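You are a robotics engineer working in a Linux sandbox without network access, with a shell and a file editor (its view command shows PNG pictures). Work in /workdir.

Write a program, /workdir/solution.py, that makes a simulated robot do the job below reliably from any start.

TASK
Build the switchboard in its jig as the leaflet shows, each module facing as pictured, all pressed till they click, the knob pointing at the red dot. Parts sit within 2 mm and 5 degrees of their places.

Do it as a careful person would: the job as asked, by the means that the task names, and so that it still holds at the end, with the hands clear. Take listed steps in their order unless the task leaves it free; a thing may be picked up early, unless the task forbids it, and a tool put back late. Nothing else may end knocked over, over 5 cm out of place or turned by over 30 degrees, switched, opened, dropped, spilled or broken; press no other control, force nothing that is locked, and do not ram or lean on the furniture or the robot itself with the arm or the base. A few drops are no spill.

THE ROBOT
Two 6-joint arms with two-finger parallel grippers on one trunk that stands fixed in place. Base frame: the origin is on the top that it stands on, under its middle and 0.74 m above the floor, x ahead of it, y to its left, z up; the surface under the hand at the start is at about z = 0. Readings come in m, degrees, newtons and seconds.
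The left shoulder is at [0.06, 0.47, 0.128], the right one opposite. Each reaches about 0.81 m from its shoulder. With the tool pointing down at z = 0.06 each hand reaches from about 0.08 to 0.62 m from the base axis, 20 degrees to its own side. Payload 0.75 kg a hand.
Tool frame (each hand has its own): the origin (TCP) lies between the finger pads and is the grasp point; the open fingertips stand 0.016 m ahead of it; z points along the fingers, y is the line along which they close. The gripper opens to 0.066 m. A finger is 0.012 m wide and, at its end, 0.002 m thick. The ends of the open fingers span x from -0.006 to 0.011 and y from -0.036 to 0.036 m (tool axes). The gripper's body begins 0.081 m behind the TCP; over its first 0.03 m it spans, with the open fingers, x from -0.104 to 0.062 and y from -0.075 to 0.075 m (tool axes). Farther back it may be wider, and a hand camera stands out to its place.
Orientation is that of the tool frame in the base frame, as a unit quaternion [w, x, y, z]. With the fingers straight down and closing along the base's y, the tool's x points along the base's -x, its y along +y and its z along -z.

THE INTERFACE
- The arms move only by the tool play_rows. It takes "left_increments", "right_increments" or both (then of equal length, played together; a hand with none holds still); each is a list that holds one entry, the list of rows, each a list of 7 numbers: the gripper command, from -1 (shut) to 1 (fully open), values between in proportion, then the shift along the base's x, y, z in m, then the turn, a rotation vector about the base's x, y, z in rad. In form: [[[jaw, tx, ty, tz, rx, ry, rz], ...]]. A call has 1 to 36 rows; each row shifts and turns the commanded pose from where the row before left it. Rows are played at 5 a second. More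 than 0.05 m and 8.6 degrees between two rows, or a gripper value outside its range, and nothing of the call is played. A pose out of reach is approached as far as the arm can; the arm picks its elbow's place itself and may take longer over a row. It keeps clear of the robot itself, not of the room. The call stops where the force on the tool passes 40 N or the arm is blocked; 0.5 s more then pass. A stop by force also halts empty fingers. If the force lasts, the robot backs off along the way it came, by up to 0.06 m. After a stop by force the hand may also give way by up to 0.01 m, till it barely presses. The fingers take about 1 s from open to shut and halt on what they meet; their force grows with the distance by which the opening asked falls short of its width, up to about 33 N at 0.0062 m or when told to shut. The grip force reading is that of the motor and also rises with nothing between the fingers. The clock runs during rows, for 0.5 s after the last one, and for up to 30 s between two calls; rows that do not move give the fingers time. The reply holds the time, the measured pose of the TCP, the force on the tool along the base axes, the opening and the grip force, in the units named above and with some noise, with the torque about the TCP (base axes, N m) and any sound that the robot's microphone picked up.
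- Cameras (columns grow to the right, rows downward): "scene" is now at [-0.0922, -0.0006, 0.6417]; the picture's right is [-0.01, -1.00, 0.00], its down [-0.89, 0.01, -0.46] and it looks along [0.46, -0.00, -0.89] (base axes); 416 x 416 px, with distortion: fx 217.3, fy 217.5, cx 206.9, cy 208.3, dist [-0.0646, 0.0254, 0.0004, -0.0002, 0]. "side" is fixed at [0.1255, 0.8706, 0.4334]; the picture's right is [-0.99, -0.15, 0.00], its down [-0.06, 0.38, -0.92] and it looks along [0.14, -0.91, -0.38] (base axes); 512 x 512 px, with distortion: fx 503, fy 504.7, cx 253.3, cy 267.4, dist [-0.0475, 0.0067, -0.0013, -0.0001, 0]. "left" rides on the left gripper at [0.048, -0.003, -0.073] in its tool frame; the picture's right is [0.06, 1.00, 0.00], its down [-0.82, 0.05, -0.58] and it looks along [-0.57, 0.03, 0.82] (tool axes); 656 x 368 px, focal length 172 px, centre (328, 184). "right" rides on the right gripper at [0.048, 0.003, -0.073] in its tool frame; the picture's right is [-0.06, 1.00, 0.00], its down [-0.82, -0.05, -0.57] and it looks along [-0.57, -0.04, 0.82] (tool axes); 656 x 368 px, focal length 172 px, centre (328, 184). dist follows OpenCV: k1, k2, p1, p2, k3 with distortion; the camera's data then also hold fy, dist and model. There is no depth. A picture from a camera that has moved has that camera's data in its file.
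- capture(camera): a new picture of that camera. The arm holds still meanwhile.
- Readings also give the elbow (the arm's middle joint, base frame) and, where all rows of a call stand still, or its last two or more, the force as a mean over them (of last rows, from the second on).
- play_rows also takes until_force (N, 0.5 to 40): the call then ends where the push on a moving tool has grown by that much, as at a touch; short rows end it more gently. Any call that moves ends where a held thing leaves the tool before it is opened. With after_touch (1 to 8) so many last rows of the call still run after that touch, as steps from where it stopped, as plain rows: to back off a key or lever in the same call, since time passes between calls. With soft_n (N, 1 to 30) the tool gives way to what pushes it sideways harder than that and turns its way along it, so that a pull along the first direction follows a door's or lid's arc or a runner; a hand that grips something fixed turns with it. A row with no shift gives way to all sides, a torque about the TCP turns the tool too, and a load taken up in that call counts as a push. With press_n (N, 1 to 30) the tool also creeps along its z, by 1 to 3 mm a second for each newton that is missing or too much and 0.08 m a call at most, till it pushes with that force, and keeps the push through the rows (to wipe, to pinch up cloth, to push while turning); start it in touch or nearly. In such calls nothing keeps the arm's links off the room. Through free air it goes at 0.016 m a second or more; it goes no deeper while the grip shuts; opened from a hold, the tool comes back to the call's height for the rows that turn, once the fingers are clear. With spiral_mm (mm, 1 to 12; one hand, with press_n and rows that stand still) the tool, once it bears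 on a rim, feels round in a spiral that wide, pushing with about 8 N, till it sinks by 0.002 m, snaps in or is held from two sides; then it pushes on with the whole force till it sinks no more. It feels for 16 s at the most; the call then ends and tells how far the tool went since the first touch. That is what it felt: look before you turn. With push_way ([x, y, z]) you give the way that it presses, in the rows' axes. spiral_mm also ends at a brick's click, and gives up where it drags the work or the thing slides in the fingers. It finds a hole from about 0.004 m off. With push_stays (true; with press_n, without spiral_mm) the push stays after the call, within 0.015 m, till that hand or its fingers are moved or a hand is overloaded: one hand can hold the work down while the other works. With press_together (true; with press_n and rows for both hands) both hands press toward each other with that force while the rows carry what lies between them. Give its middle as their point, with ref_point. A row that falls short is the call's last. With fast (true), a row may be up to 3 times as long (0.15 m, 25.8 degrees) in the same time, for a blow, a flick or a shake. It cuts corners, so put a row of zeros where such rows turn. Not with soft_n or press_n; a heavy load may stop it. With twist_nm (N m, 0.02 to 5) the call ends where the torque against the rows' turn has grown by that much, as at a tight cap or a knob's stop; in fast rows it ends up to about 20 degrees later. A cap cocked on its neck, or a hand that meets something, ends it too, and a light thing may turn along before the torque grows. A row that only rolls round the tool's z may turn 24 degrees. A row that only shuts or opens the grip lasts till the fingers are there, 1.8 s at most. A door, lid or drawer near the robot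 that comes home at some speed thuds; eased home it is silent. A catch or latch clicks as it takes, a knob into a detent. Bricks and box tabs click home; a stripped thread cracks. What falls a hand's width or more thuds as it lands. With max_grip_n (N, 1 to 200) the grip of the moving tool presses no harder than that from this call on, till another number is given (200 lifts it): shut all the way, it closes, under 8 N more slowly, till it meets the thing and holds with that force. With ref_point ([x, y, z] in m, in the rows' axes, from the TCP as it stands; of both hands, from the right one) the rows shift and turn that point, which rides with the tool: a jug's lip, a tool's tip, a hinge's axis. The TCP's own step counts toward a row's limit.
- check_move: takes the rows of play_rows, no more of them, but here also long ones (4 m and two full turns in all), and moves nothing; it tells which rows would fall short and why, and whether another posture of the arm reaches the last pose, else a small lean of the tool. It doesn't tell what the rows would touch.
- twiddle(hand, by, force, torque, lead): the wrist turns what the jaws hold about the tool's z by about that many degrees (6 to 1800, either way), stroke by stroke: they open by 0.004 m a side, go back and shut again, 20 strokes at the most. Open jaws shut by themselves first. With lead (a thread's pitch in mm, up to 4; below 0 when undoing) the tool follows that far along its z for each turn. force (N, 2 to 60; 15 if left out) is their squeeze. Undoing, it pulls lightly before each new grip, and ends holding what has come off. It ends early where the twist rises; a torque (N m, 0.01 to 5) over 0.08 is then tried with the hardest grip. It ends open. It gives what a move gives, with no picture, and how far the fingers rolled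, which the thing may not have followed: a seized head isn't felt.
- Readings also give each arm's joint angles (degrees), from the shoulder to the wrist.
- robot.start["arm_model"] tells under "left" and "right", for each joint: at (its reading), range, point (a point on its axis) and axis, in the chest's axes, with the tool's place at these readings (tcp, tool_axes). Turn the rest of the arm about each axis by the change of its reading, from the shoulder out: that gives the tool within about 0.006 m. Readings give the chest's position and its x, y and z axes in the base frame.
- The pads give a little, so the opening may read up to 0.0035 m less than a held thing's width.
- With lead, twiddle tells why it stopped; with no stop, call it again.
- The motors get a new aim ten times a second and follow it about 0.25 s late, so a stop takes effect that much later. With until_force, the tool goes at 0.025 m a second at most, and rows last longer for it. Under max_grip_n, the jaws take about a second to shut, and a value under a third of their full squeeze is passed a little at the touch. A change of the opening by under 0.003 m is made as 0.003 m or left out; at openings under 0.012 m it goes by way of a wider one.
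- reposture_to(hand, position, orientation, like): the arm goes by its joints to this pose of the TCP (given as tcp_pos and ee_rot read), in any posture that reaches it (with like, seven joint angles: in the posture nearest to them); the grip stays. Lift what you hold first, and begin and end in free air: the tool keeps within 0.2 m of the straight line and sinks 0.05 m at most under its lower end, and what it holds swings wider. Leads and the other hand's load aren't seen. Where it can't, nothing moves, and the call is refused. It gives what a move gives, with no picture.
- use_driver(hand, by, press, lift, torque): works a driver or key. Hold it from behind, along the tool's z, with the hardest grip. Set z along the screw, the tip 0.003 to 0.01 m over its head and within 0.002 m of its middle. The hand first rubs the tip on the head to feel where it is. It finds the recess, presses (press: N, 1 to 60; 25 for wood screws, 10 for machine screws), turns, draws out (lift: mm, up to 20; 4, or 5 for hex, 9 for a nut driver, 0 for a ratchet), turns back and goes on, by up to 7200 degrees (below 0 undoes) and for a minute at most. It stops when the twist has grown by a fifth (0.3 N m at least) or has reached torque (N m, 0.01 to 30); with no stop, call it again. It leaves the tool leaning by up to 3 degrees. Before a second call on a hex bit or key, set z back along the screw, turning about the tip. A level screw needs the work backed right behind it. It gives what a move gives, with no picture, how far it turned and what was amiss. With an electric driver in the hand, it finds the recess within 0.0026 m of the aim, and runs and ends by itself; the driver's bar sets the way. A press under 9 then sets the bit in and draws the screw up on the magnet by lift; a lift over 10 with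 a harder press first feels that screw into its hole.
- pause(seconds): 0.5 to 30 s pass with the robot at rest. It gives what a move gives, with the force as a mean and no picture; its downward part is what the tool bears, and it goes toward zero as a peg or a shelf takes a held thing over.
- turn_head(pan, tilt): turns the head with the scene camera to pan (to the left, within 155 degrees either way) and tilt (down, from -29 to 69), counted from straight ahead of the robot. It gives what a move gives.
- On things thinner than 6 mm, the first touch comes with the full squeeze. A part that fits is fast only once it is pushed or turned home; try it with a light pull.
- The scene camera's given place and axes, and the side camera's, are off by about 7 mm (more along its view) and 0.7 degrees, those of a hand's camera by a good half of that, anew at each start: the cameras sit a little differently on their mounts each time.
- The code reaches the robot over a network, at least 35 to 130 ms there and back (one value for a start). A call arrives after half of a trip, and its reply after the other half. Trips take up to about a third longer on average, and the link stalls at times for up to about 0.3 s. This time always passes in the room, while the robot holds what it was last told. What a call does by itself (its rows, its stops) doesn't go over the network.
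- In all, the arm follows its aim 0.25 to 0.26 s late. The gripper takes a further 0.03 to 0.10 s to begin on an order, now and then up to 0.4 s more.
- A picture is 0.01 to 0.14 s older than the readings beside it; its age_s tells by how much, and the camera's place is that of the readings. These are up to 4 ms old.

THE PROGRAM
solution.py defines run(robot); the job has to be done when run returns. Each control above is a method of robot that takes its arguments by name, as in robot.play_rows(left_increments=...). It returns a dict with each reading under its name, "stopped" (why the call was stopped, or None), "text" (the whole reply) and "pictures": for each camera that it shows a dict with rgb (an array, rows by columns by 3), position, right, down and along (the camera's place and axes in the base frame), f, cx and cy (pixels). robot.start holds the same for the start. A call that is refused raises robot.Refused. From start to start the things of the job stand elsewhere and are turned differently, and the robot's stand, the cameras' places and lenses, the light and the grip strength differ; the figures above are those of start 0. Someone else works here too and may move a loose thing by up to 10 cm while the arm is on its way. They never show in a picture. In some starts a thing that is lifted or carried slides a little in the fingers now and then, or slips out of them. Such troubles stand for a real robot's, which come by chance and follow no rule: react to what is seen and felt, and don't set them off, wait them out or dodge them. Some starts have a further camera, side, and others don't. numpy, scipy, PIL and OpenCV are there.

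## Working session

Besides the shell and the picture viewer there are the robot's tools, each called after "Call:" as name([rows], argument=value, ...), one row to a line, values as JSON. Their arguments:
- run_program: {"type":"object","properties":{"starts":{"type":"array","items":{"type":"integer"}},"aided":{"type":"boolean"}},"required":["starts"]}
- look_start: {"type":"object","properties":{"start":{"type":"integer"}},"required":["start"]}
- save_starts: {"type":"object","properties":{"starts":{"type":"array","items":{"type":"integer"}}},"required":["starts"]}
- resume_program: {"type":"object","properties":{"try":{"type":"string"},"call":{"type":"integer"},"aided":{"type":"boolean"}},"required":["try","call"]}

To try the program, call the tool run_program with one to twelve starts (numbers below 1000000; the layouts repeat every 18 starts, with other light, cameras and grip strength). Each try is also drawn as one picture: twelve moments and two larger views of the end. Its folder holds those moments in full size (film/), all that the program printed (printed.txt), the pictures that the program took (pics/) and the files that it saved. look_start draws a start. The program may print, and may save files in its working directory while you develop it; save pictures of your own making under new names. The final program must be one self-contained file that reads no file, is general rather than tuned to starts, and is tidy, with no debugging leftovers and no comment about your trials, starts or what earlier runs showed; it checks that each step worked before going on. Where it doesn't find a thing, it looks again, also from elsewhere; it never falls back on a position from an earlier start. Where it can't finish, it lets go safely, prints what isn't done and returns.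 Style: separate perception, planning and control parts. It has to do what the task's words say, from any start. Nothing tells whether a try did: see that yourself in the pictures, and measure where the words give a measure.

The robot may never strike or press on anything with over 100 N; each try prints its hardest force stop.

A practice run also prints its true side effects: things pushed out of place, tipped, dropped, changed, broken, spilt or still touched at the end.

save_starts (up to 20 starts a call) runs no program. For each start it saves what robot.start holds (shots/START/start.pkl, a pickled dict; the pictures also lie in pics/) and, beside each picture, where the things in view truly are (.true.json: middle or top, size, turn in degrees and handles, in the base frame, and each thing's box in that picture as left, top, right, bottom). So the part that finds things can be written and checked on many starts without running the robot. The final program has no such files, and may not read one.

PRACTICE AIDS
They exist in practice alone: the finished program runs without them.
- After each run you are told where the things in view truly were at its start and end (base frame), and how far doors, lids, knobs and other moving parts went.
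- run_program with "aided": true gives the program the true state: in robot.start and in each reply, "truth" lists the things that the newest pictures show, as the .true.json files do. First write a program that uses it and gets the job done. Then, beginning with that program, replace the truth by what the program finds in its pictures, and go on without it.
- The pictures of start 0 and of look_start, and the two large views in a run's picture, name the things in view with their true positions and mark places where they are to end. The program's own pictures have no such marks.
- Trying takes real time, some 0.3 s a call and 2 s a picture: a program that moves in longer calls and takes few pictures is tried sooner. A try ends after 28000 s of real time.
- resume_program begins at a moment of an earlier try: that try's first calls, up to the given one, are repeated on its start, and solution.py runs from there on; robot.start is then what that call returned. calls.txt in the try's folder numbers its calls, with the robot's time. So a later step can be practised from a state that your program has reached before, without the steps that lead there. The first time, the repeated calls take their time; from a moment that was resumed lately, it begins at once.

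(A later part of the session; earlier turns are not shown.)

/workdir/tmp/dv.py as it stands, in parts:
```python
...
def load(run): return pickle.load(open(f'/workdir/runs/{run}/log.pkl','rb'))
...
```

```bash
cd /workdir && cat src/i_job*
```

```text
# ======================================================================================
# Control: taking the hands about the bench
# ======================================================================================

class Driver:
    """Moves one arm at a time along clear routes, the other one parked."""

    def __init__(self, bench):
        self.bench = bench

    def travel(self, arm, goal, opening=None):
        for other in self.bench.arms:
            if other is not arm:
                self.park(other)
        self._drive(arm, goal, arm.jaw if opening is None else opening)

    def park(self, arm):
        if not arm.parked:
            self._drive(arm, pose(arm.chain.shoulder * (1, 1, 0) + (0.25, 0, 0.26), DOWN), arm.jaw)
            arm.parked = True

    def back_off(self, arm, way, distance):
        arm.go(shifted(arm.tool, way * distance), stride=12 * MM)

    def _drive(self, arm, goal, opening):
        load = part_balls(arm.part.shape, inverse(arm.grasp.tool)) if arm.part else None
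        path = self.bench.room(arm, arm.part).route(goal, max(opening, arm.opening), load)
        if path is None:
            raise Mishap("no clear way")
        arm.jaw, arm.parked = opening, False
        arm.follow_joints(path, rest=1)


# ======================================================================================
# Control: looking for things
# ======================================================================================

HEAD_POSES = ((0, 62), (-25, 55), (25, 55), (0, 48), (0, 69))


class Scout:
    """Takes pictures and keeps the bench's knowledge up to date with them."""

    def __init__(self, robot, bench, driver):
        self.robot, self.bench, self.driver = robot, bench, driver

    def find_jig(self):
        for head in HEAD_POSES:
            view = self._scene(*head)
            jig = find_large(view, "jig", (0.28, 0, 0), 0.35)
            leaflet = find_leaflet(view, jig.frame) if jig else None
            if leaflet is not None:
                self.bench.set_jig(jig, leaflet)
                self.bench.places = self._take_in(view).table_places(0.03)
                return
        raise Unfinished("the jig and its leaflet were not found")

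    def calibrate(self, arm):
        """Learns how the arm and its camera differ from their readings, by views of the jig."""
        jig, best_mount = self.bench.jig, 0.0
        for tool in calibration_poses(self.bench.room(arm), jig.frame):
            self.driver.travel(arm, tool, FULL_OPENING)
            picture = arm.capture()
            if not arm.model.sightings and best_mount < 0.9:
                mount, agreement = find_mount(picture, arm.stated_mount, arm.opening)
                if agreement > best_mount:
                    arm.mount, best_mount = mount, agreement
                if best_mount < 0.7:
                    continue
            view = arm.view(picture)
            fit = find_jig_closely(view, jig.frame, rough=len(arm.model.sightings) < 2)
            if fit.agreement > 0.7:
                doubt = np.linalg.inv(fit.information + np.linalg.inv(spread(0.05, 20 * DEG))) + spread(0.6 * MM, 0.25 * DEG)
                arm.model.learn(arm.joints, inverse(arm.tool) @ fit.frame, jig.frame, doubt)

    def take_stock(self):
        """Looks closely at the specks, as long as they may be parts that are missing."""
        while self._inspect_next(self.bench.missing(), 0.2):
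            pass

    def find(self, kind):
        """A loose part of a kind: the nearest known one, or else one that further looks turn up."""
        searches = self._searches()
        while True:
            parts = [part for part in self.bench.loose if part.kind == kind]
            if parts:
                return min(parts, key=lambda part: length(part.middle - self.bench.jig.middle))
            if not self._inspect_next({kind}, 0.1) and not next(searches, False):
                raise Unfinished(f"the {kind} was not found")

    def track(self, arm, part, reach):
        """Looks at a part before the hand. Tells whether it is much as it was thought to be."""
        doubt = spread(4 * MM + reach / 2, 1.5 * DEG, 6 * DEG, 5 * MM)
        seen = refit(arm.look(), Part(part.kind, settled(part.frame)), doubt, reach, self.bench.solids(part))
        if seen is None:
            self.bench.forget(part)
            raise Mishap(f"the {part.kind} is not where it was")
        change = difference(seen.frame, part.frame)
        as_thought = seen.kind == part.kind and length(change[:3]) < 15 * MM and length(change[3:]) < 12 * DEG
        part.kind, part.frame = seen.kind, seen.frame
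        return as_thought

    def check_hold(self, arm, view, others):
        """Measures how the part sits in the fingers."""
        part = arm.part
        part.frame = arm.tool @ inverse(arm.grasp.tool)
        seen = refit(view, part, spread(3 * MM, 5 * DEG), 7 * MM, others) if arm.has_hold else None
        if seen is None:
            raise Mishap(f"the {part.kind} is not in the fingers as it should be")
        part.kind, part.frame = seen.kind, seen.frame
        arm.grasp = grasp_as_held(part.kind, inverse(part.frame) @ arm.tool)

    def sight(self, arm, part, board):
        """Looks at a part at the board, held or not. Gives the board's pose as this picture has it."""
        view, shape = arm.look(), self.bench.board_shape

        def behind(frame):
            return [(SHAPES["jig"], frame)] * bool(self.bench.fitted)

        if arm.part:
            self.check_hold(arm, view, [(shape, board)] + behind(board))
        fit = fit_edges(view, shape, board, spread(4 * MM, 1 * DEG), [part.solid] + behind(board), (9, 6, 4, 2))
        if fit.agreement < 0.5:
            raise Mishap("the board is not seen clearly")
        if not arm.part:
            guess = Part(part.kind, fit.frame @ inverse(board) @ part.frame)
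            seen = refit(view, guess, spread(2 * MM, 3 * DEG, height=4 * MM), 7 * MM, [(shape, fit.frame)] + behind(fit.frame))
            if seen is None:
                self.bench.forget(part)
                raise Mishap(f"the {part.kind} is not seen on the board")
            part.kind, part.frame = seen.kind, seen.frame
        return fit.frame

    def _scene(self, pan, tilt):
        for arm in self.bench.arms:
            self.driver.park(arm)
        self.robot.turn_head(pan=pan, tilt=tilt)
        return View(self.robot.capture(camera="scene")["pictures"]["scene"])

    def _take_in(self, view):
        """Notes the large parts and the specks in a view of the whole table."""
        for kind in sorted(self.bench.missing() & {"grid", "plate"}):
            part = find_large(view, kind, (0.25, 0, 0), 0.55)
            self.bench.loose += [part] if part else []
        top = TopView(view, self.bench.cover())
        self._note_specks(top, 0.035)
        return top

    def _note_specks(self, top, apart):
        for kinds, specks in ((MODULE_KINDS, top.light_specks()), (("knob",), top.dark_specks())):
            for score, place in specks:
                known = [part for part in self.bench.loose if part.shape.radius < 0.05] + self.bench.specks
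                if all(length((thing.middle - place)[:2]) > apart for thing in known):
                    self.bench.specks.append(Speck(place, kinds, score))

    def _searches(self):
        """Ever wider ways of turning up specks."""
        for head in HEAD_POSES[:3]:
            self._take_in(self._scene(*head))
            yield True
        for part in [part for part in self.bench.loose if part.kind in MODULE_KINDS]:
            self.bench.forget(part)
        yield True
        spots = []
        for place in sorted(self.bench.places, key=lambda place: length(place - self.bench.jig.middle)):
            spots += [place] if all(length(place - spot) > 0.14 for spot in spots) else []
        for spot in spots:
            self.bench.specks.append(Speck(spot, tuple(self.bench.missing()), 0.15))
            yield True

    def _inspect_next(self, kinds, least_score):
        """Looks at the likeliest speck that may be of these kinds. Tells whether there was one."""
        specks = [speck for speck in self.bench.specks if kinds & set(speck.kinds) and speck.score > least_score]
        if not specks:
            return False
        active = [arm.tool[:3, 3] for arm in self.bench.arms if not arm.parked] or [self.bench.jig.middle]
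        speck = max(specks, key=lambda speck: min(speck.score, 0.4) + (speck.score > 1) - 0.3 * length(speck.middle - active[0]))
        look = look_pose([self.bench.room(arm) for arm in self.bench.arms], speck.middle)
        try:
            if look is not None:
                self.driver.travel(*look, FULL_OPENING)
        finally:
            self.bench.specks.remove(speck)
        if look is not None:
            self._examine(look[0].look(), speck)
        return True

    def _examine(self, view, speck):
        """Recognises what lies at and round a speck in a hand camera's view."""
        for kind in sorted(self.bench.missing() & set(speck.kinds) & {"grid", "plate"}):
            part = recognise(view, [kind], speck.middle, 0.13, self.bench.solids())
            self.bench.loose += [part] if part else []
        low, high = speck.middle[:2] - 0.2, speck.middle[:2] + 0.2
        top = TopView(view, self.bench.cover(), low, high)
        for kinds, found in ((MODULE_KINDS, top.light_specks()), (("knob",), top.dark_specks())):
            for _, place in sorted(found, key=lambda each: -each[0]):
                taken = any(part.hull.distance(place + 0.01 * Z) < 5 * MM for part in self.bench.loose)
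                if length(place - speck.middle) < 0.06 and not taken and self.bench.missing() & set(kinds):
                    part = recognise(view, kinds, place, 0.02, self.bench.solids())
                    if part:
                        self.bench.loose.append(part)
                        self.bench.specks = [other for other in self.bench.specks if other.score > 1
                                             or length((other.middle - part.middle)[:2]) > 0.03]
        self._note_specks(TopView(view, self.bench.cover(), low, high), 0.04)


# ======================================================================================
# Control: handling the parts
# ======================================================================================

HARDEST_PUSH = 33.0
AIM_OFFSETS = np.array([(0, 0, 0), (1, 1, 0), (-1, -1, 0), (1, -1, 0), (-1, 1, 0)]) * MM
PRESS_OPENINGS = {"grid": 56 * MM, "plate": 64 * MM, "knob": 14 * MM, **dict.fromkeys(MODULE_KINDS, 39 * MM)}


class Fitter:
    """Picks parts up, puts them down, and seats them."""

    def __init__(self, bench, driver, scout):
        self.bench, self.driver, self.scout = bench, driver, scout

    def pick(self, arm, part, grasp):
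        """Takes the part, unless it turns out to lie otherwise than the grasp was planned for."""
        self.driver.travel(arm, part.frame @ grasp.tool @ pose(-STANDOFF * Z), grasp.opening)
        if not self.scout.track(arm, part, 21 * MM):
            return
        arm.go(part.frame @ grasp.tool @ pose(-22 * MM * Z), stride=12 * MM, rest=1)
        if not self.scout.track(arm, part, 7 * MM):
            self.driver.back_off(arm, -arm.tool[:3, 2], STANDOFF / 2)
            return
        arm.go(part.frame @ grasp.tool, stride=4 * MM, rest=1)
        arm.set_jaw(0)
        if abs(arm.opening - grasp.width) > 5 * MM:
            arm.set_jaw(grasp.opening)
            raise Mishap(f"the fingers missed the {part.kind}")
        arm.part, arm.grasp = part, grasp
        arm.go(self.bench.room(arm).raised(arm.tool, LIFT), stride=10 * MM, rest=1)
        self.scout.check_hold(arm, arm.look(), self.bench.solids(part))

    def put_down(self, arm, frame):
        """Lowers the held part at a resting pose until the table bears it, and lets go."""
        part = arm.part
        self.driver.travel(arm, self.bench.room(arm).raised(frame @ arm.grasp.tool, LIFT))
        self.scout.check_hold(arm, arm.look(), self.bench.solids(part))
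        arm.go(shifted(frame @ arm.grasp.tool, 7 * MM * Z), stride=7 * MM)
        start = arm.tool
        for drop in np.arange(3, 22, 3) * MM:
            arm.follow([shifted(start, (1.5 * MM - drop) * Z), shifted(start, -drop * Z)], free=False)
            if arm.tool[2, 3] - (start[2, 3] - drop) > 2.2 * MM:
                break
        part.frame = settled(arm.tool @ inverse(arm.grasp.tool))
        self._let_go(arm, arm.grasp.opening)
        self.driver.back_off(arm, -arm.tool[:3, 2], STANDOFF)

    def seat(self, arm, seat):
        """Leads the held part into its seat, presses it home and makes sure of it."""
        part, board = arm.part, self.bench.jig.frame
        in_board, clicks = inverse(board) @ seat, arm.clicks
        above = self.bench.room(arm).raised(seat @ arm.grasp.tool, CARRYING_HEIGHT - seat[2, 3])
        self.driver.travel(arm, above)
        board = self._enter(arm, in_board, board)
        if part.kind != "plate":
            self._push(arm, board @ in_board @ arm.grasp.tool, 3 * MM if part.kind == "grid" else 20 * MM)
        part.frame = board @ in_board
        self._let_go(arm, arm.opening + (4 if part.kind == "plate" else 10) * MM)
        self.driver.back_off(arm, Z, LIFT)
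        for _ in range(3):
            board = self.scout.sight(arm, part, board)
            offset = difference(inverse(board @ in_board) @ part.frame, np.eye(4))
            if length(offset[:2]) > 2.5 * MM or length(offset[3:]) > 8 * DEG or offset[2] > ENTRIES[part.kind].rim * MM:
                raise Mishap(f"the {part.kind} is not in its seat")
            if offset[2] < 2 * MM and (arm.clicks > clicks or part.kind == "grid"):
                self.bench.add_fitted(part, seat)
                return
            board = self._press(arm, part, in_board, board)
        raise Mishap(f"the {part.kind} does not click home")

    def _enter(self, arm, in_board, board):
        """Tries until the held part is well into its seat. Gives the board's pose as last seen."""
        part, kind = arm.part, arm.part.kind
        entry = ENTRIES[kind]
        way = entry.poses((1, -np.sign((in_board @ arm.grasp.tool)[1, 3]) if kind == "plate" else 1))
        for offset in AIM_OFFSETS:
            for _ in range(3):
                before = arm.grasp.tool
                board = self.scout.sight(arm, part, board)
                if part.kind != kind or not arm.grasp.seat_turns or length(difference(arm.grasp.tool, before)[3:]) > 30 * DEG:
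                    raise Mishap(f"the {kind} is not held fit for seating")
                start = board @ in_board @ shifted(way[0], offset)
                if length(difference(start, part.frame)[:3]) < 4 * MM:
                    break
                arm.go(start @ arm.grasp.tool, stride=7 * MM, rest=1)
            arm.follow(board @ in_board @ shifted(way[1:], offset) @ arm.grasp.tool, rest=1, free=False)
            board = self.scout.sight(arm, part, board)
            reached = difference(inverse(board @ in_board) @ part.frame, way[-1])
            if reached[2] < 3 * MM and length(reached[:2]) < 1.8 * MM:
                return board
            arm.go(shifted(arm.tool, (way[0] - way[-1])[2, 3] * Z), stride=4 * MM, rest=1)
        raise Mishap(f"the {kind} does not enter its seat")

    @staticmethod
    def _push(arm, home, farthest):
        """Pushes the tool down to its home pose and aims on beyond it, until a click or the force limit."""
        clicks = arm.clicks
        if arm.tool[2, 3] > home[2, 3] + 3 * MM:
            arm.go(shifted(home, 2 * MM * Z), stride=2.5 * MM, free=False)
        for beyond in np.arange(0, farthest, 2 * MM):
            if arm.clicks > clicks or arm.force[2] > HARDEST_PUSH:
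                break
            arm.follow([shifted(home, (1 * MM - beyond) * Z), shifted(home, -beyond * Z)], free=False)

    def _press(self, arm, part, in_board, board):
        """Presses a part that lies in its seat home with both fingertips."""
        top = pose((0, 0, (MODULE_HEIGHT * MM if part.kind in MODULE_KINDS else 2 * part.shape.half[2])))
        rotation = (inverse(board @ in_board) @ arm.tool)[:3, :3]
        tips = min((pose(rotation=spin(2, flip) @ DOWN) for flip in (0, np.pi)), key=lambda tip: -tip[0, 0] * rotation[0, 0])
        home = in_board @ top @ tips @ inverse(PINCH)
        arm.jaw = PRESS_OPENINGS[part.kind]
        arm.go(shifted(board @ home, 25 * MM * Z), stride=10 * MM, rest=3)
        board = self.scout.sight(arm, part, board)
        arm.go(shifted(board @ home, 10 * MM * Z), stride=5 * MM)
        self._push(arm, board @ home, 20 * MM)
        self.driver.back_off(arm, Z, LIFT)
        return board

    @staticmethod
    def _let_go(arm, opening):
        arm.follow([arm.tool], free=False)
        arm.part, arm.grasp = None, None
        arm.set_jaw(opening)


# ======================================================================================
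# The job
# ======================================================================================

MOST_TRIES = 14


class Job:
    def __init__(self, robot):
        self.bench = Bench([Arm(robot, side) for side in ("left", "right")])
        self.driver = Driver(self.bench)
        self.scout = Scout(robot, self.bench, self.driver)
        self.fitter = Fitter(self.bench, self.driver, self.scout)

    def build(self):
        self.scout.find_jig()
        for arm in self.bench.arms:
            self.scout.calibrate(arm)
        self.scout.take_stock()
        for kind, x, z in STEPS:
            self._fit(kind, self.bench.jig.frame @ pose((x * MM, 0, z * MM)))

    def stand_back(self):
        for arm in self.bench.arms:
            self.driver.park(arm)

    def _fit(self, kind, seat):
        """Makes moves, and makes good their mishaps, until one more part is fitted."""
        count = len(self.bench.fitted)
        for _ in range(MOST_TRIES):
            try:
                self._move(kind, seat)
            except Mishap as mishap:
                print(f"{kind}: {mishap}")
                self._recover()
            if len(self.bench.fitted) > count:
                return
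        raise Unfinished(f"the {kind} could not be fitted")

    def _move(self, kind, seat):
        """Picks a part up, or takes the held one to its seat or to a place on the way there."""
        for arm in self.bench.arms:
            if arm.part:
                planner = MovePlanner(self.bench, arm.part, seat)
                target = planner.destination(arm, arm.grasp) if arm.part.kind == kind else None
                if target is not None and np.allclose(target[:3, 3], seat[:3, 3]):
                    return self.fitter.seat(arm, target)
                target = planner.resting_pose(arm, arm.grasp) if target is None else target
                if target is None:
                    raise Unfinished(f"there is no place for the {arm.part.kind}")
                return self.fitter.put_down(arm, target)
        part = self.scout.find(kind)
        choice = MovePlanner(self.bench, part, seat).first_grasp()
        if choice is None:
            self.bench.forget(part)
            raise Mishap(f"the {kind} cannot be taken as it lies")
        self.fitter.pick(choice[0], part, choice[1])

    def _recover(self):
        """Notes a part that has left the fingers, and gets the working hand up and clear."""
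        for arm in self.bench.arms:
            if arm.part and not arm.has_hold:
                arm.part.frame = arm.tool @ inverse(arm.grasp.tool)
                self.bench.forget(arm.part)
                arm.part, arm.grasp = None, None
            if not arm.parked and arm.tool[2, 3] < 0.11:
                arm.go(self.bench.room(arm).raised(arm.tool, min(0.12 - arm.tool[2, 3], 0.07)), stride=10 * MM)


def run(robot):
    job = Job(robot)
    try:
        job.build()
    except (Unfinished, Mishap) as reason:
        print("Not done:", ", ".join(step[0] for step in STEPS[len(job.bench.fitted):]), f"({reason})")
    job.stand_back()
```

```bash
cd /workdir && head -120 runs/012_start0/dbg.txt | cut -c1-260
```

```text
#4 0s specks [('ro', 0.14, -0.2, 0.96), ('ro', 0.2, -0.3, 0.97), ('ro', 0.22, -0.1, 0.45), ('ro', 0.32, -0.2, 0.53), ('ro', 0.37, -0.37, 0.61), ('ro', 0.49, -0.18, 0.57), ('kn', -0.06, 0.37, 0.4), ('kn', -0.06, 0.08, 0.15), ('kn', 0.4, -0.28, 0.58)]
#4 0s jig (0.339,-0.034,0.000) upright y-90 [('grid', '(0.229,0.238,0.000) upright y93'), ('plate', '(0.480,0.294,0.000) upright y60')]
#6 0s mount 0.96 [ 4.2  0.3  0.   0.1  0.  -0.3]
#6 0s   jig 0.99 [ 2.6 -1.6 -2.   0.9 -3.6 -5.2]
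#8 0s   jig 0.93 [-0.3  1.7  0.5  0.4 -0.7 -0. ]
#10 0s   jig 0.95 [ 1.   0.9 -0.3  0.1 -0.1  0.1]
#12 0s   jig 0.92 [-0.6  2.1  0.3 -0.3 -0.6  0. ]
#14 0s   jig 0.97 [-0.8  0.3 -1.   0.4  0.2  0.1]
#16 0s   jig 0.97 [-0.2 -0.5  0.3  0.8  0.1  0.1]
#18 0s   jig 0.99 [-0.1 -0.4  0.4 -0.1 -0.2 -0. ]
#21 0s mount 1.0 [ 2.3 -2.4 -3.1  0.  -0.   0.1]
#21 0s   jig 0.93 [-3.5 -7.8 -3.1 -2.   1.8  0.7]
#23 0s   jig 0.93 [ 0.3  0.8 -1.9 -0.1  0.5  0. ]
#25 0s   jig 0.97 [ 0.1 -0.6 -0.6 -0.2  0.1 -0.2]
#27 0s   jig 0.98 [ 2.8 -0.9  0.9 -0.5 -0.3  0. ]
#29 0s   jig 0.99 [ 0.1  0.9  0.1 -0.   0.1  0.1]
#31 0s   jig 0.96 [-0.5  0.3 -0.5  0.1 -0.2  0. ]
#33 0s   jig 0.94 [-0.4  1.3  1.   0.4 -0.1  0.1]
#35 0s examine rocker [ 0.224 -0.099] 0.45
#35 0s    recognise [ 0.222 -0.101] -> pilot 1682 (0.230,-0.122,0.009) left side y113
#35 0s    recognise [ 0.264 -0.062] -> None
#37 0s examine rocker [ 0.32  -0.198] 0.53
#37 0s    recognise [ 0.318 -0.2  ] -> rocker 2032 (0.294,-0.204,0.008) right side y-166
#37 0s    recognise [ 0.366 -0.179] -> None
#39 0s examine knob [ 0.398 -0.282] 0.58
#39 0s    recognise [ 0.405 -0.287] -> knob 509 (0.404,-0.288,0.002) upright y-153
#41 0s examine rocker [ 0.374 -0.366] 0.61
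#41 0s    recognise [ 0.375 -0.368] -> rocker 1891 (0.366,-0.390,0.008) right side y-106
#43 0s examine rocker [ 0.197 -0.3  ] 0.97
#43 0s    recognise [ 0.198 -0.299] -> outlet 3556 (0.193,-0.296,-0.001) upright y153
#45 0s examine rocker [ 0.137 -0.198] 0.96
#45 0s    recognise [ 0.135 -0.194] -> regulator 3747 (0.132,-0.195,-0.001) upright y57
#47 0s examine rocker [ 0.485 -0.177] 0.57
#47 0s    recognise [ 0.477 -0.179] -> rocker 1780 (0.456,-0.189,0.008) right side y-147
#47 0s PICK left grid (0.229,0.238,0.000) upright y93 lean 0 w26
#50 0s    refit grid -> grid 0.97 [ 2.1  0.3 -0.9 -0.1 -0.3  0.3]
#52 0s    refit grid -> grid 0.95 [ 0.  -0.   0.  -0.1 -0.2  0. ]
#54 97s   jaw 0 -> 25.2
#56 0s    refit grid -> grid 0.77 [-0.5  0.1  1.5 -0.1 -0.3  0.1]
#56 0s SEAT left grid
#58 0s    refit grid -> grid 0.76 [-0.3  0.1 -0.1 -0.  -0.2 -0. ]
#58 0s    sight board [-0.   0.  -0.2  0.1 -0.1  0. ] part in board [-5.9 -1.9 88.2  0.9 -0.5  0.5]
#60 0s    refit grid -> grid 0.61 [-0.2  0.1  0.  -0.   0.2 -0. ]
#60 0s    sight board [ 0.2  0.  -0.1 -0.  -0.8 -0. ] part in board [-2.6 -1.2 56.3 -7.4  2.2 -0.3]
#63 0s    refit grid -> grid 0.77 [ 0.3 -0.1  0.  -0.2 -0.6 -0. ]
#63 0s    sight board [ 0.2  0.2  0.3 -0.3  0.9 -0. ] part in board [ 1.3  0.4 30.7  1.6  0.1  0. ]
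#65 120s   pushed [-0.5 -1.3 -0.5 -0.1 -0.   0. ] [ 1.3 -3.1  5.1] clicks 0
#65 120s   let go (0.339,-0.035,0.030) upright y-90 [ 1.3 -3.1  5.1]
#67 122s   jaw 35 -> 35.3
#69 0s    refit grid -> grid 0.85 [ 0.5 -0.6 -0.2  0.2 -0.2 -0.1]
#69 0s    sight board [-0.2 -0.1 -0.4  0.2 -0.4  0. ] part in board [ 0.6  0.5 29.8  0.2  0.2 -0.1]
#69 0s SEATED
#69 0s PICK right pilot (0.230,-0.122,0.009) left side y113 lean 33 w45
#72 0s    refit pilot -> pilot 0.90 [ 0.2  0.3 -0.5 -0.4 -0.3  0.1]
#74 0s    refit pilot -> pilot 0.90 [ 0.1  0.  -0.2  0.1 -0.2 -0. ]
#76 140s   jaw 0 -> 43.9
#78 0s    refit pilot -> pilot 0.96 [ 0.2 -0.1  1.  -0.8 -0.4  0. ]
#78 0s PUT right pilot (0.230,0.030,0.000) upright y30
#80 0s    refit pilot -> pilot 0.97 [ 0.  -0.   0.  -0.  -0.3 -0. ]
#81 148s !!! MISHAP <run_path>.Mishap: stopped in row 17 (right hand): the force on the tool passed its limit at 40 N (the readings are from after the stop); the commanded pose is now the measured one ['_fit', '_move', 'put_down', 'go', 'follow', 'follow_joint
#82 150s PUT right pilot (0.230,0.030,0.000) upright y30
#84 0s    refit pilot -> None
#84 0s !!! MISHAP <run_path>.Mishap: the pilot is not in the fingers as it should be ['_fit', '_move', 'put_down', 'check_hold']
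#84 0s PUT right pilot (0.230,0.060,0.000) upright y30
#86 0s    refit pilot -> None
#86 0s !!! MISHAP <run_path>.Mishap: the pilot is not in the fingers as it should be ['_fit', '_move', 'put_down', 'check_hold']
#86 0s PUT right pilot (0.230,0.060,0.000) upright y30
#88 0s    refit pilot -> None
#88 0s !!! MISHAP <run_path>.Mishap: the pilot is not in the fingers as it should be ['_fit', '_move', 'put_down', 'check_hold']
#88 0s PUT right pilot (0.230,0.060,0.000) upright y30
#90 0s    refit pilot -> None
#90 0s !!! MISHAP <run_path>.Mishap: the pilot is not in the fingers as it should be ['_fit', '_move', 'put_down', 'check_hold']
#90 0s PUT right pilot (0.230,0.060,0.000) upright y30
#92 0s    refit pilot -> None
#92 0s !!! MISHAP <run_path>.Mishap: the pilot is not in the fingers as it should be ['_fit', '_move', 'put_down', 'check_hold']
#92 0s PUT right pilot (0.230,0.060,0.000) upright y30
#94 0s    refit pilot -> None
#94 0s !!! MISHAP <run_path>.Mishap: the pilot is not in the fingers as it should be ['_fit', '_move', 'put_down', 'check_hold']
#94 0s PUT right pilot (0.230,0.060,0.000) upright y30
#96 0s    refit pilot -> None
#96 0s !!! MISHAP <run_path>.Mishap: the pilot is not in the fingers as it should be ['_fit', '_move', 'put_down', 'check_hold']
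#96 0s PUT right pilot (0.230,0.060,0.000) upright y30
#98 0s    refit pilot -> None
#98 0s !!! MISHAP <run_path>.Mishap: the pilot is not in the fingers as it should be ['_fit', '_move', 'put_down', 'check_hold']
#98 0s PUT right pilot (0.230,0.060,0.000) upright y30
#101 0s    refit pilot -> None
#101 0s !!! MISHAP <run_path>.Mishap: the pilot is not in the fingers as it should be ['_fit', '_move', 'put_down', 'check_hold']
#101 0s PUT right pilot (0.230,0.060,0.000) upright y30
#101 0s !!! MISHAP <run_path>.Mishap: no clear way ['_fit', '_move', 'put_down', 'travel', '_drive']
#101 0s PUT right pilot (0.230,0.060,0.000) upright y30
#101 0s !!! MISHAP <run_path>.Mishap: no clear way ['_fit', '_move', 'put_down', 'travel', '_drive']
#101 0s PUT right pilot (0.230,0.060,0.000) upright y30
#101 0s !!! MISHAP <run_path>.Mishap: no clear way ['_fit', '_move', 'put_down', 'travel', '_drive']
#101 0s Traceback (most recent call last):
  File "solution.py", line 1970, in run
    try: _plain_run(R)
         ~~~~~~~~~~^^^
  File "solution.py", line 1884, in run
    job.stand_back()
    ~~~~~~~~~~~~~~^^
  File "solution.py", line 1833, in stand_back
    self.driver.park(arm)
    ~~~~~~~~~~~~~~~~^^^^^
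  File "solution.py", line 1495, in park
    self._drive(arm, pose(arm.chain.shoulder * (1, 1, 0) + (0.25, 0, 0.26), DOWN), arm.jaw)
    ~~~~~~~~~~~^^^^^^^^^^^^^^^^^^^^^^^^^^^^^^^^^^^^^^^^^^^^^^^^^^^^^^^^^^^^^^^^^^^^^^^^^^^^
  File "solution.py", line 1505, in _drive
    raise Mishap("no clear way")
<run_path>.Mishap: no clear way

#101 0s END cpu 17s
```

View /workdir/runs/012_start0/film.png

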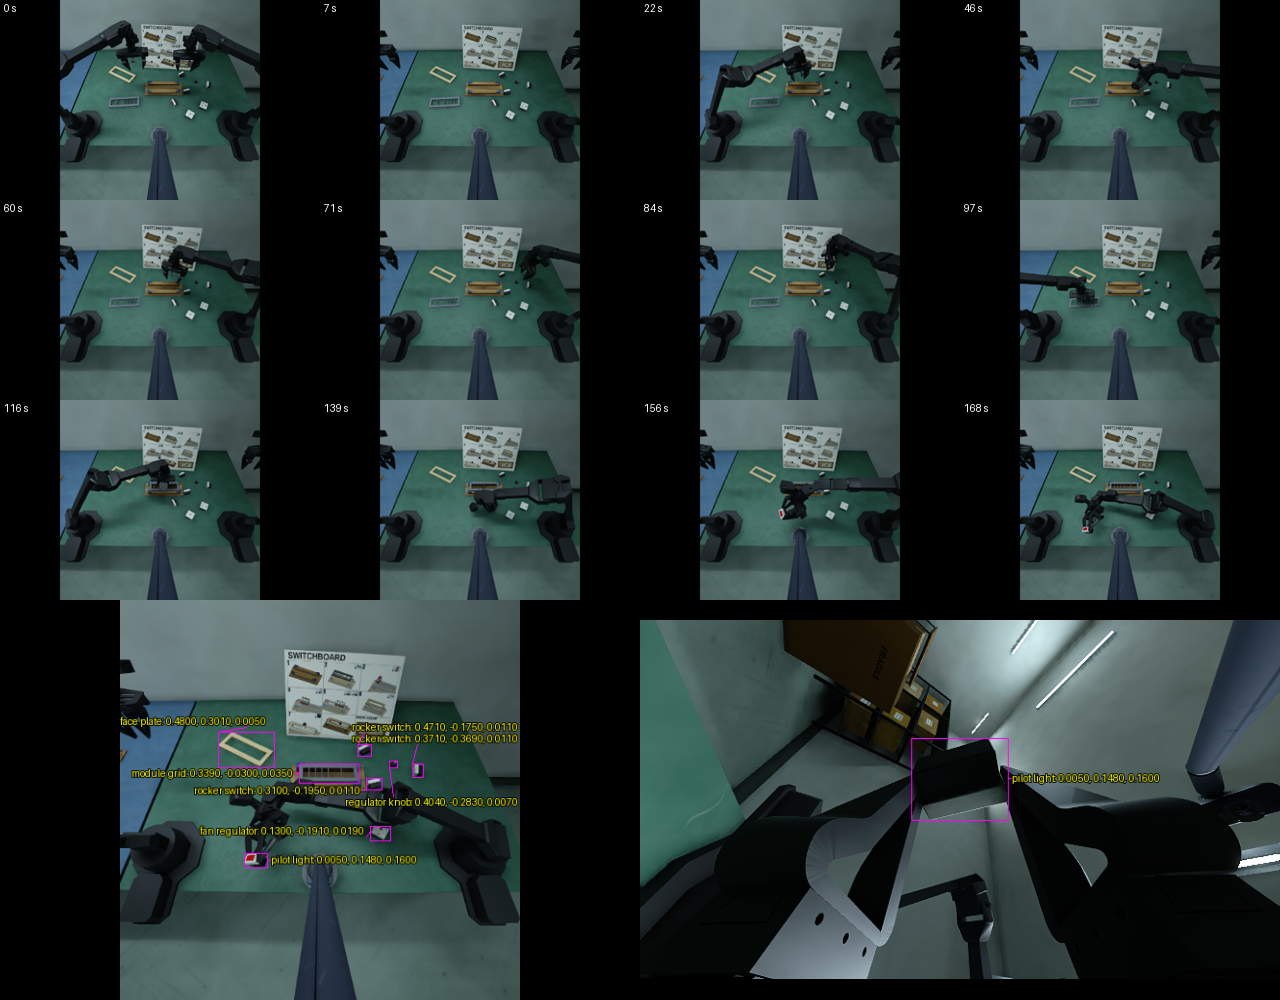

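```bash
cd /workdir && cat tmp/dv.py | head -40; cat > tmp/calls.py <<'EOF'
# calls.py run a-b : compact listing of calls
import sys; sys.path.insert(0,'/workdir/tmp')
from dv import *
run=sys.argv[1]; a,_,b=sys.argv[2].partition('-'); a=int(a); b=int(b or a)
n=-1
np.set_printoptions(suppress=True,linewidth=200,precision=3)
for e in load(run):
    if e[0]=='note': continue
    n+=1
    if not a<=n<=b: continue
    if e[0]=='play_rows':
        side='left' if 'left_increments' in e[1] else 'right'
        rows=np.array(e[1][side+'_increments'][0]); r=e[2]
        if isinstance(r,str): print(n,'REFUSED',r); continue
        opts={k:v for k,v in e[1].items() if 'incr' not in k}
        print(n,side[0],f'{len(rows)}rows jaw{(rows[-1,0]+1)*33:.0f}',(rows[:,1:4].sum(0)*1000).round(1),np.degrees(rows[:,4:].sum(0)).round(1),opts or '','->',f"{r['clock']:.0f}s",np.array(r[side+'_tcp_pos']),'q',r[side+'_joint angles'],'F',r[side+'_force'],f"w{r[side+'_grip_width']*1000:.1f}",r.get('heard') or '',(r['stopped'] or '')[:90])
    else: print(n,e[0],e[1])
EOF
python3 tmp/calls.py 012_start0 70-86
```

```text
import pickle,numpy as np,sys,glob,cv2
_g={}
for _n in sorted(glob.glob('/workdir/src/*.py'))+['/workdir/tmp/rec.py','/workdir/tmp/xlib.py']: exec(compile(open(_n).read(),_n,'exec'),_g)
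globals().update(_g)
np.set_printoptions(precision=2,suppress=True,linewidth=200,sign=' ')
def read_pose(r, side):
    w,x,y,z = r[side+'_ee_rot']; return pose(r[side+'_tcp_pos'], Rotation.from_quat([x,y,z,w]).as_matrix())
def unpack(r):
    r=dict(r)
    if r.get('pictures'): r['pictures']={k:{**p,'rgb':cv2.imdecode(np.frombuffer(p['rgb'],np.uint8),1)} for k,p in r['pictures'].items()}
    return r
def load(run): return pickle.load(open(f'/workdir/runs/{run}/log.pkl','rb'))
def sheet(ims,cols,out='/workdir/tmp/a.png'):
    h=max(i.shape[0] for i in ims); w=max(i.shape[1] for i in ims)
    ims=[cv2.copyMakeBorder(np.ascontiguousarray(i),0,h-i.shape[0],0,w-i.shape[1],0) for i in ims]
    while len(ims)%cols: ims.append(np.zeros_like(ims[0]))
    cv2.imwrite(out,np.vstack([np.hstack(ims[i:i+cols]) for i in range(0,len(ims),cols)]))
def draw(view,things,sc=2,gamma=0.6):
    im=cv2.resize((255*(view.rgb/255)**gamma).astype(np.uint8),None,fx=sc,fy=sc,interpolation=cv2.INTER_CUBIC)
    for i,(sh,fr) in enumerate(things):
        o=Outline(view,sh,fr,[t for j,t in enumerate(things) if j!=i])
        if len(o)==0: continue
        px,_=o.in_picture(view,fr); off,cl=o.search(view,fr,2)
        for u,a,c in zip(px,off,cl):
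            cv2.circle(im,tuple(np.round(((u+.5)*sc-.5)*8).astype(int)),8,(255,255,0) if abs(a)<.9 and c>.35 else (255,0,0),-1,cv2.LINE_AA,3)
    return im[:,:,::-1]
70 l 28rows jaw35 [-31.1 506.9 158. ] [ -7.2  -0.1 180.5]  -> 130s [ 0.307  0.476  0.262] q [1.8, -21.3, 0.0, 105.2, -3.9, 95.7, -3.8] F [1.3, -0.8, -2.8] w35.3  
71 r 19rows jaw58 [-100.3  407.2 -193.5] [-27.4  20.  110.7]  -> 135s [ 0.217 -0.069  0.075] q [76.5, 39.5, 0.0, 66.6, -17.8, 104.3, -34.2] F [-1.3, -6.4, -0.1] w58.0  
72 capture {'camera': 'right'}
73 r 5rows jaw58 [  1.1 -12.4 -20. ] [ 2.3 -0.9  1.8]  -> 136s [ 0.216 -0.081  0.044] q [76.7, 38.6, 0.0, 74.5, -18.3, 96.7, -33.2] F [1.7, 8.2, -1.4] w58.0  
74 capture {'camera': 'right'}
75 r 8rows jaw58 [  6.7 -12.4 -21.4] [ 0.2  0.2  0.1]  -> 139s [ 0.221 -0.095  0.023] q [75.8, 37.7, 0.0, 80.3, -18.6, 91.2, -32.8] F [1.8, 8.3, -1.2] w58.0  
76 r 1rows jaw0 [ 0.  0.  0.] [ 0.  0.  0.]  -> 140s [ 0.221 -0.096  0.023] q [75.8, 37.6, 0.0, 80.6, -18.6, 91.0, -32.7] F [1.1, 6.0, -0.3] w43.9  
77 r 5rows jaw0 [-0.6  0.4 42.4] [ 0.4  0.1 -0. ]  -> 142s [ 0.221 -0.095  0.062] q [75.7, 34.5, 0.0, 77.8, -18.6, 96.7, -34.7] F [-0.5, -1.0, -2.8] w43.9  
78 capture {'camera': 'right'}
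79 r 21rows jaw0 [  7.1 115.8  -2.7] [ 97.6 -46.6 -36.9]  -> 144s [ 0.22  -0.092  0.079] q [76.7, 32.3, 0.0, 78.1, -20.2, 97.0, -30.5] F [2.4, 7.2, -2.2] w43.9  
80 capture {'camera': 'right'}
81 r 19rows jaw0 [-225.1  -98.9 -129.3] [  3.9  79.4 -15.4]  -> 148s [ 0.014 -0.146  0.038] q [68.7, 25.2, 0.0, 118.8, 54.5, 80.6, -71.9] F [-1.7, -0.2, 3.7] w45.4  stopped in row 17 (right hand): the force on the tool passed its limit at 40 N (the readin
82 r 8rows jaw0 [  7.9  27.9  51.3] [ 5.5 -2.8 -8.4]  -> 150s [ 0.02  -0.121  0.082] q [68.3, 17.0, 0.0, 118.7, 58.3, 78.1, -66.0] F [0.6, 0.7, -3.2] w45.4  
83 r 26rows jaw0 [-90.4 219.4  47.3] [49.4 -8.   1.1]  -> 153s [ 0.075  0.066  0.2  ] q [76.8, 12.2, 0.0, 95.0, 53.4, 42.5, -52.7] F [-1.0, -6.1, -2.1] w45.4  
84 capture {'camera': 'right'}
85 r 17rows jaw0 [ -99.2  -75.8 -127.2] [-24.5  23.7  -5.3]  -> 154s [ 0.074  0.067  0.201] q [76.8, 12.3, 0.0, 94.8, 53.7, 42.3, -52.9] F [-1.5, -5.3, -0.9] w45.4  
86 capture {'camera': 'right'}
```

```bash
cd /workdir && cat > tmp/txt.py <<'EOF'
import sys; sys.path.insert(0,'/workdir/tmp')
from dv import *
L=[e for e in load(sys.argv[1]) if e[0]!='note']
for n in map(int,sys.argv[2:]):
    e=L[n]; print(n,e[0]); print({k:v for k,v in e[2].items() if k not in('pictures','text') and not k.startswith(('left','right','chest'))}); print(e[2]['text'][:700])
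    for k,v in e[1].items():
        if 'incr' in k: print((np.array(v[0])[:,1:]*np.r_[1000,1000,1000,57.3,57.3,57.3]).round(1))
EOF
python3 tmp/txt.py 012_start0 79 85; sed -n 78,90p runs/012_start0/calls.txt | cut -c1-300
```

```text
79 play_rows
{'stopped': None, 'clock': 143.8, 'head pan, tilt': [-0.1, 62.1]}
clock: 143.8
left_tcp_pos: [0.3065, 0.4762, 0.2644]
left_ee_rot: [0.008, 0.044, 0.998, 0.035]
left_force: [1.9, -0.7, -0.6]
left_wrist_torque: [0.0, -0.05, 0.02]
left_grip_width: 0.0353
left_gripper_force: 0.1
left_joint angles: [1.8, -21.6, 0.0, 104.9, -4.0, 95.8, -3.8]
left_elbow: [0.005, 0.4721, 0.4289]
right_tcp_pos: [0.2196, -0.0925, 0.0791]
right_ee_rot: [0.146, 0.782, -0.551, 0.252]
right_force: [2.4, 7.2, -2.2]
right_wrist_torque: [0.17, 0.0, 0.05]
right_grip_width: 0.0439
right_gripper_force: 33.0
right_joint angles: [76.7, 32.3, 0.0, 78.1, -20.2, 97.0, -30.5]
right_elbow: [0.1079, -0.2652, 0.3499]
right hand out of reach, approached as far as the arm can: row 3 (row 3: the arm woul
[[ -2.    2.    8.2   0.5  -0.9  -0.4]
 [ -1.6  -4.    5.9   0.4  -2.6  -1.7]
 [ -1.4  -1.    7.3   2.3  -4.7  -2.8]
 [ -2.   -2.1  -0.6   3.1  -5.8  -3.6]
 [ -2.2  -2.   -0.4   3.6  -5.6  -3.4]
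 [ -2.4  -1.8  -0.3   4.2  -5.3  -3.2]
 [ -2.7  -1.7  -0.2   4.7  -5.   -3. ]
 [ -3.1  -1.6  -0.1   5.2  -4.6  -2.8]
 [ -3.7  -1.5  -0.2   5.7  -4.1  -2.6]
 [ -4.3  -1.4  -0.3   6.2  -3.5  -2.3]
 [ -0.6   4.   -0.4   6.6  -2.8  -2.1]
 [  3.1  10.2  -0.2   7.   -2.2  -1.9]
 [  8.7  17.6 -11.2   5.8  -1.6  -1.9]
 [  6.4  17.1   0.1   7.3  -1.1  -1.5]
 [  5.4  17.4   0.3   7.4  -0.5  -1.3]
 [  4.3  17.5   0.4   7.5   0.1  -1. ]
 [  3.   17.6   0.3   7.5   0.8  -0.8]
 [  1.8  15.8  -3.4   6.7   1.3  -0.5]
 [  0.4   9.8  -3.9   4.1   1.2  -0.2]
 [ -0.    3.8  -4.1   1.6   0.6  -0. ]
 [  0.    0.    0.    0.    0.    0. ]]
85 play_rows
{'stopped': None, 'clock': 154.3, 'head pan, tilt': [-0.1, 62.1], 'stops so far': '1, the hardest at 40 N'}
clock: 154.3
left_tcp_pos: [0.3063, 0.4763, 0.2648]
left_ee_rot: [0.008, 0.044, 0.998, 0.035]
left_force: [-0.7, 0.0, -0.9]
left_wrist_torque: [-0.02, -0.05, -0.01]
left_grip_width: 0.0353
left_gripper_force: 0.1
left_joint angles: [1.7, -21.6, 0.0, 104.8, -4.0, 95.8, -3.8]
left_elbow: [0.005, 0.4721, 0.4289]
right_tcp_pos: [0.0743, 0.0674, 0.201]
right_ee_rot: [-0.151, 0.676, -0.584, -0.422]
right_force: [-1.5, -5.3, -0.9]
right_wrist_torque: [-0.03, -0.04, 0.01]
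right_grip_width: 0.0454
right_gripper_force: 32.6
right_joint angles: [76.8, 12.3, 0.0, 94.8, 53.7, 42.3, -52.9]
right_elbow: [0.088, -0.351, 0.4091]
right hand out of reach, approached as far as the arm can: row 1 (row 1: the arm
[[ -3.9   3.9  13.7   2.    0.7  -0.2]
 [ -3.7   0.4   6.6   1.4   1.1  -0.7]
 [ -6.5  -0.6   4.    1.3   1.8  -0.8]
 [ -7.9  -0.8   4.1   1.3   2.2  -0.4]
 [ -9.2  -1.3   4.1   1.1   2.5  -0.1]
 [-10.4  -2.1   3.8   0.9   2.8   0.2]
 [-11.3  -3.1   3.4   0.5   3.    0.5]
 [-11.1  -5.5 -10.3  -1.6   2.7   0.7]
 [-10.2  -5.7 -16.6  -2.9   2.4   0.5]
 [ -8.4  -4.2 -16.9  -3.6   1.8   0.1]
 [ -6.5  -8.1 -22.8  -4.5   1.4  -0.3]
 [ -5.2  -9.8 -24.   -4.9   1.   -0.6]
 [ -3.5 -11.6 -25.   -5.1   0.6  -1. ]
 [ -1.7 -13.1 -25.7  -5.2   0.1  -1.4]
 [ -0.   -9.4 -17.1  -3.4  -0.3  -1.1]
 [  0.3  -4.9  -8.6  -1.7  -0.2  -0.6]
 [  0.    0.    0.    0.    0.    0. ]]
78 142.2 s capture
79 143.8 s play_rows
80 143.9 s capture
81 147.9 s play_rows
82 150.2 s play_rows
83 153.0 s play_rows
84 153.1 s capture
85 154.3 s play_rows
86 154.4 s capture
87 155.6 s play_rows
88 155.7 s capture
89 157.0 s play_rows
90 157.2 s capture
```

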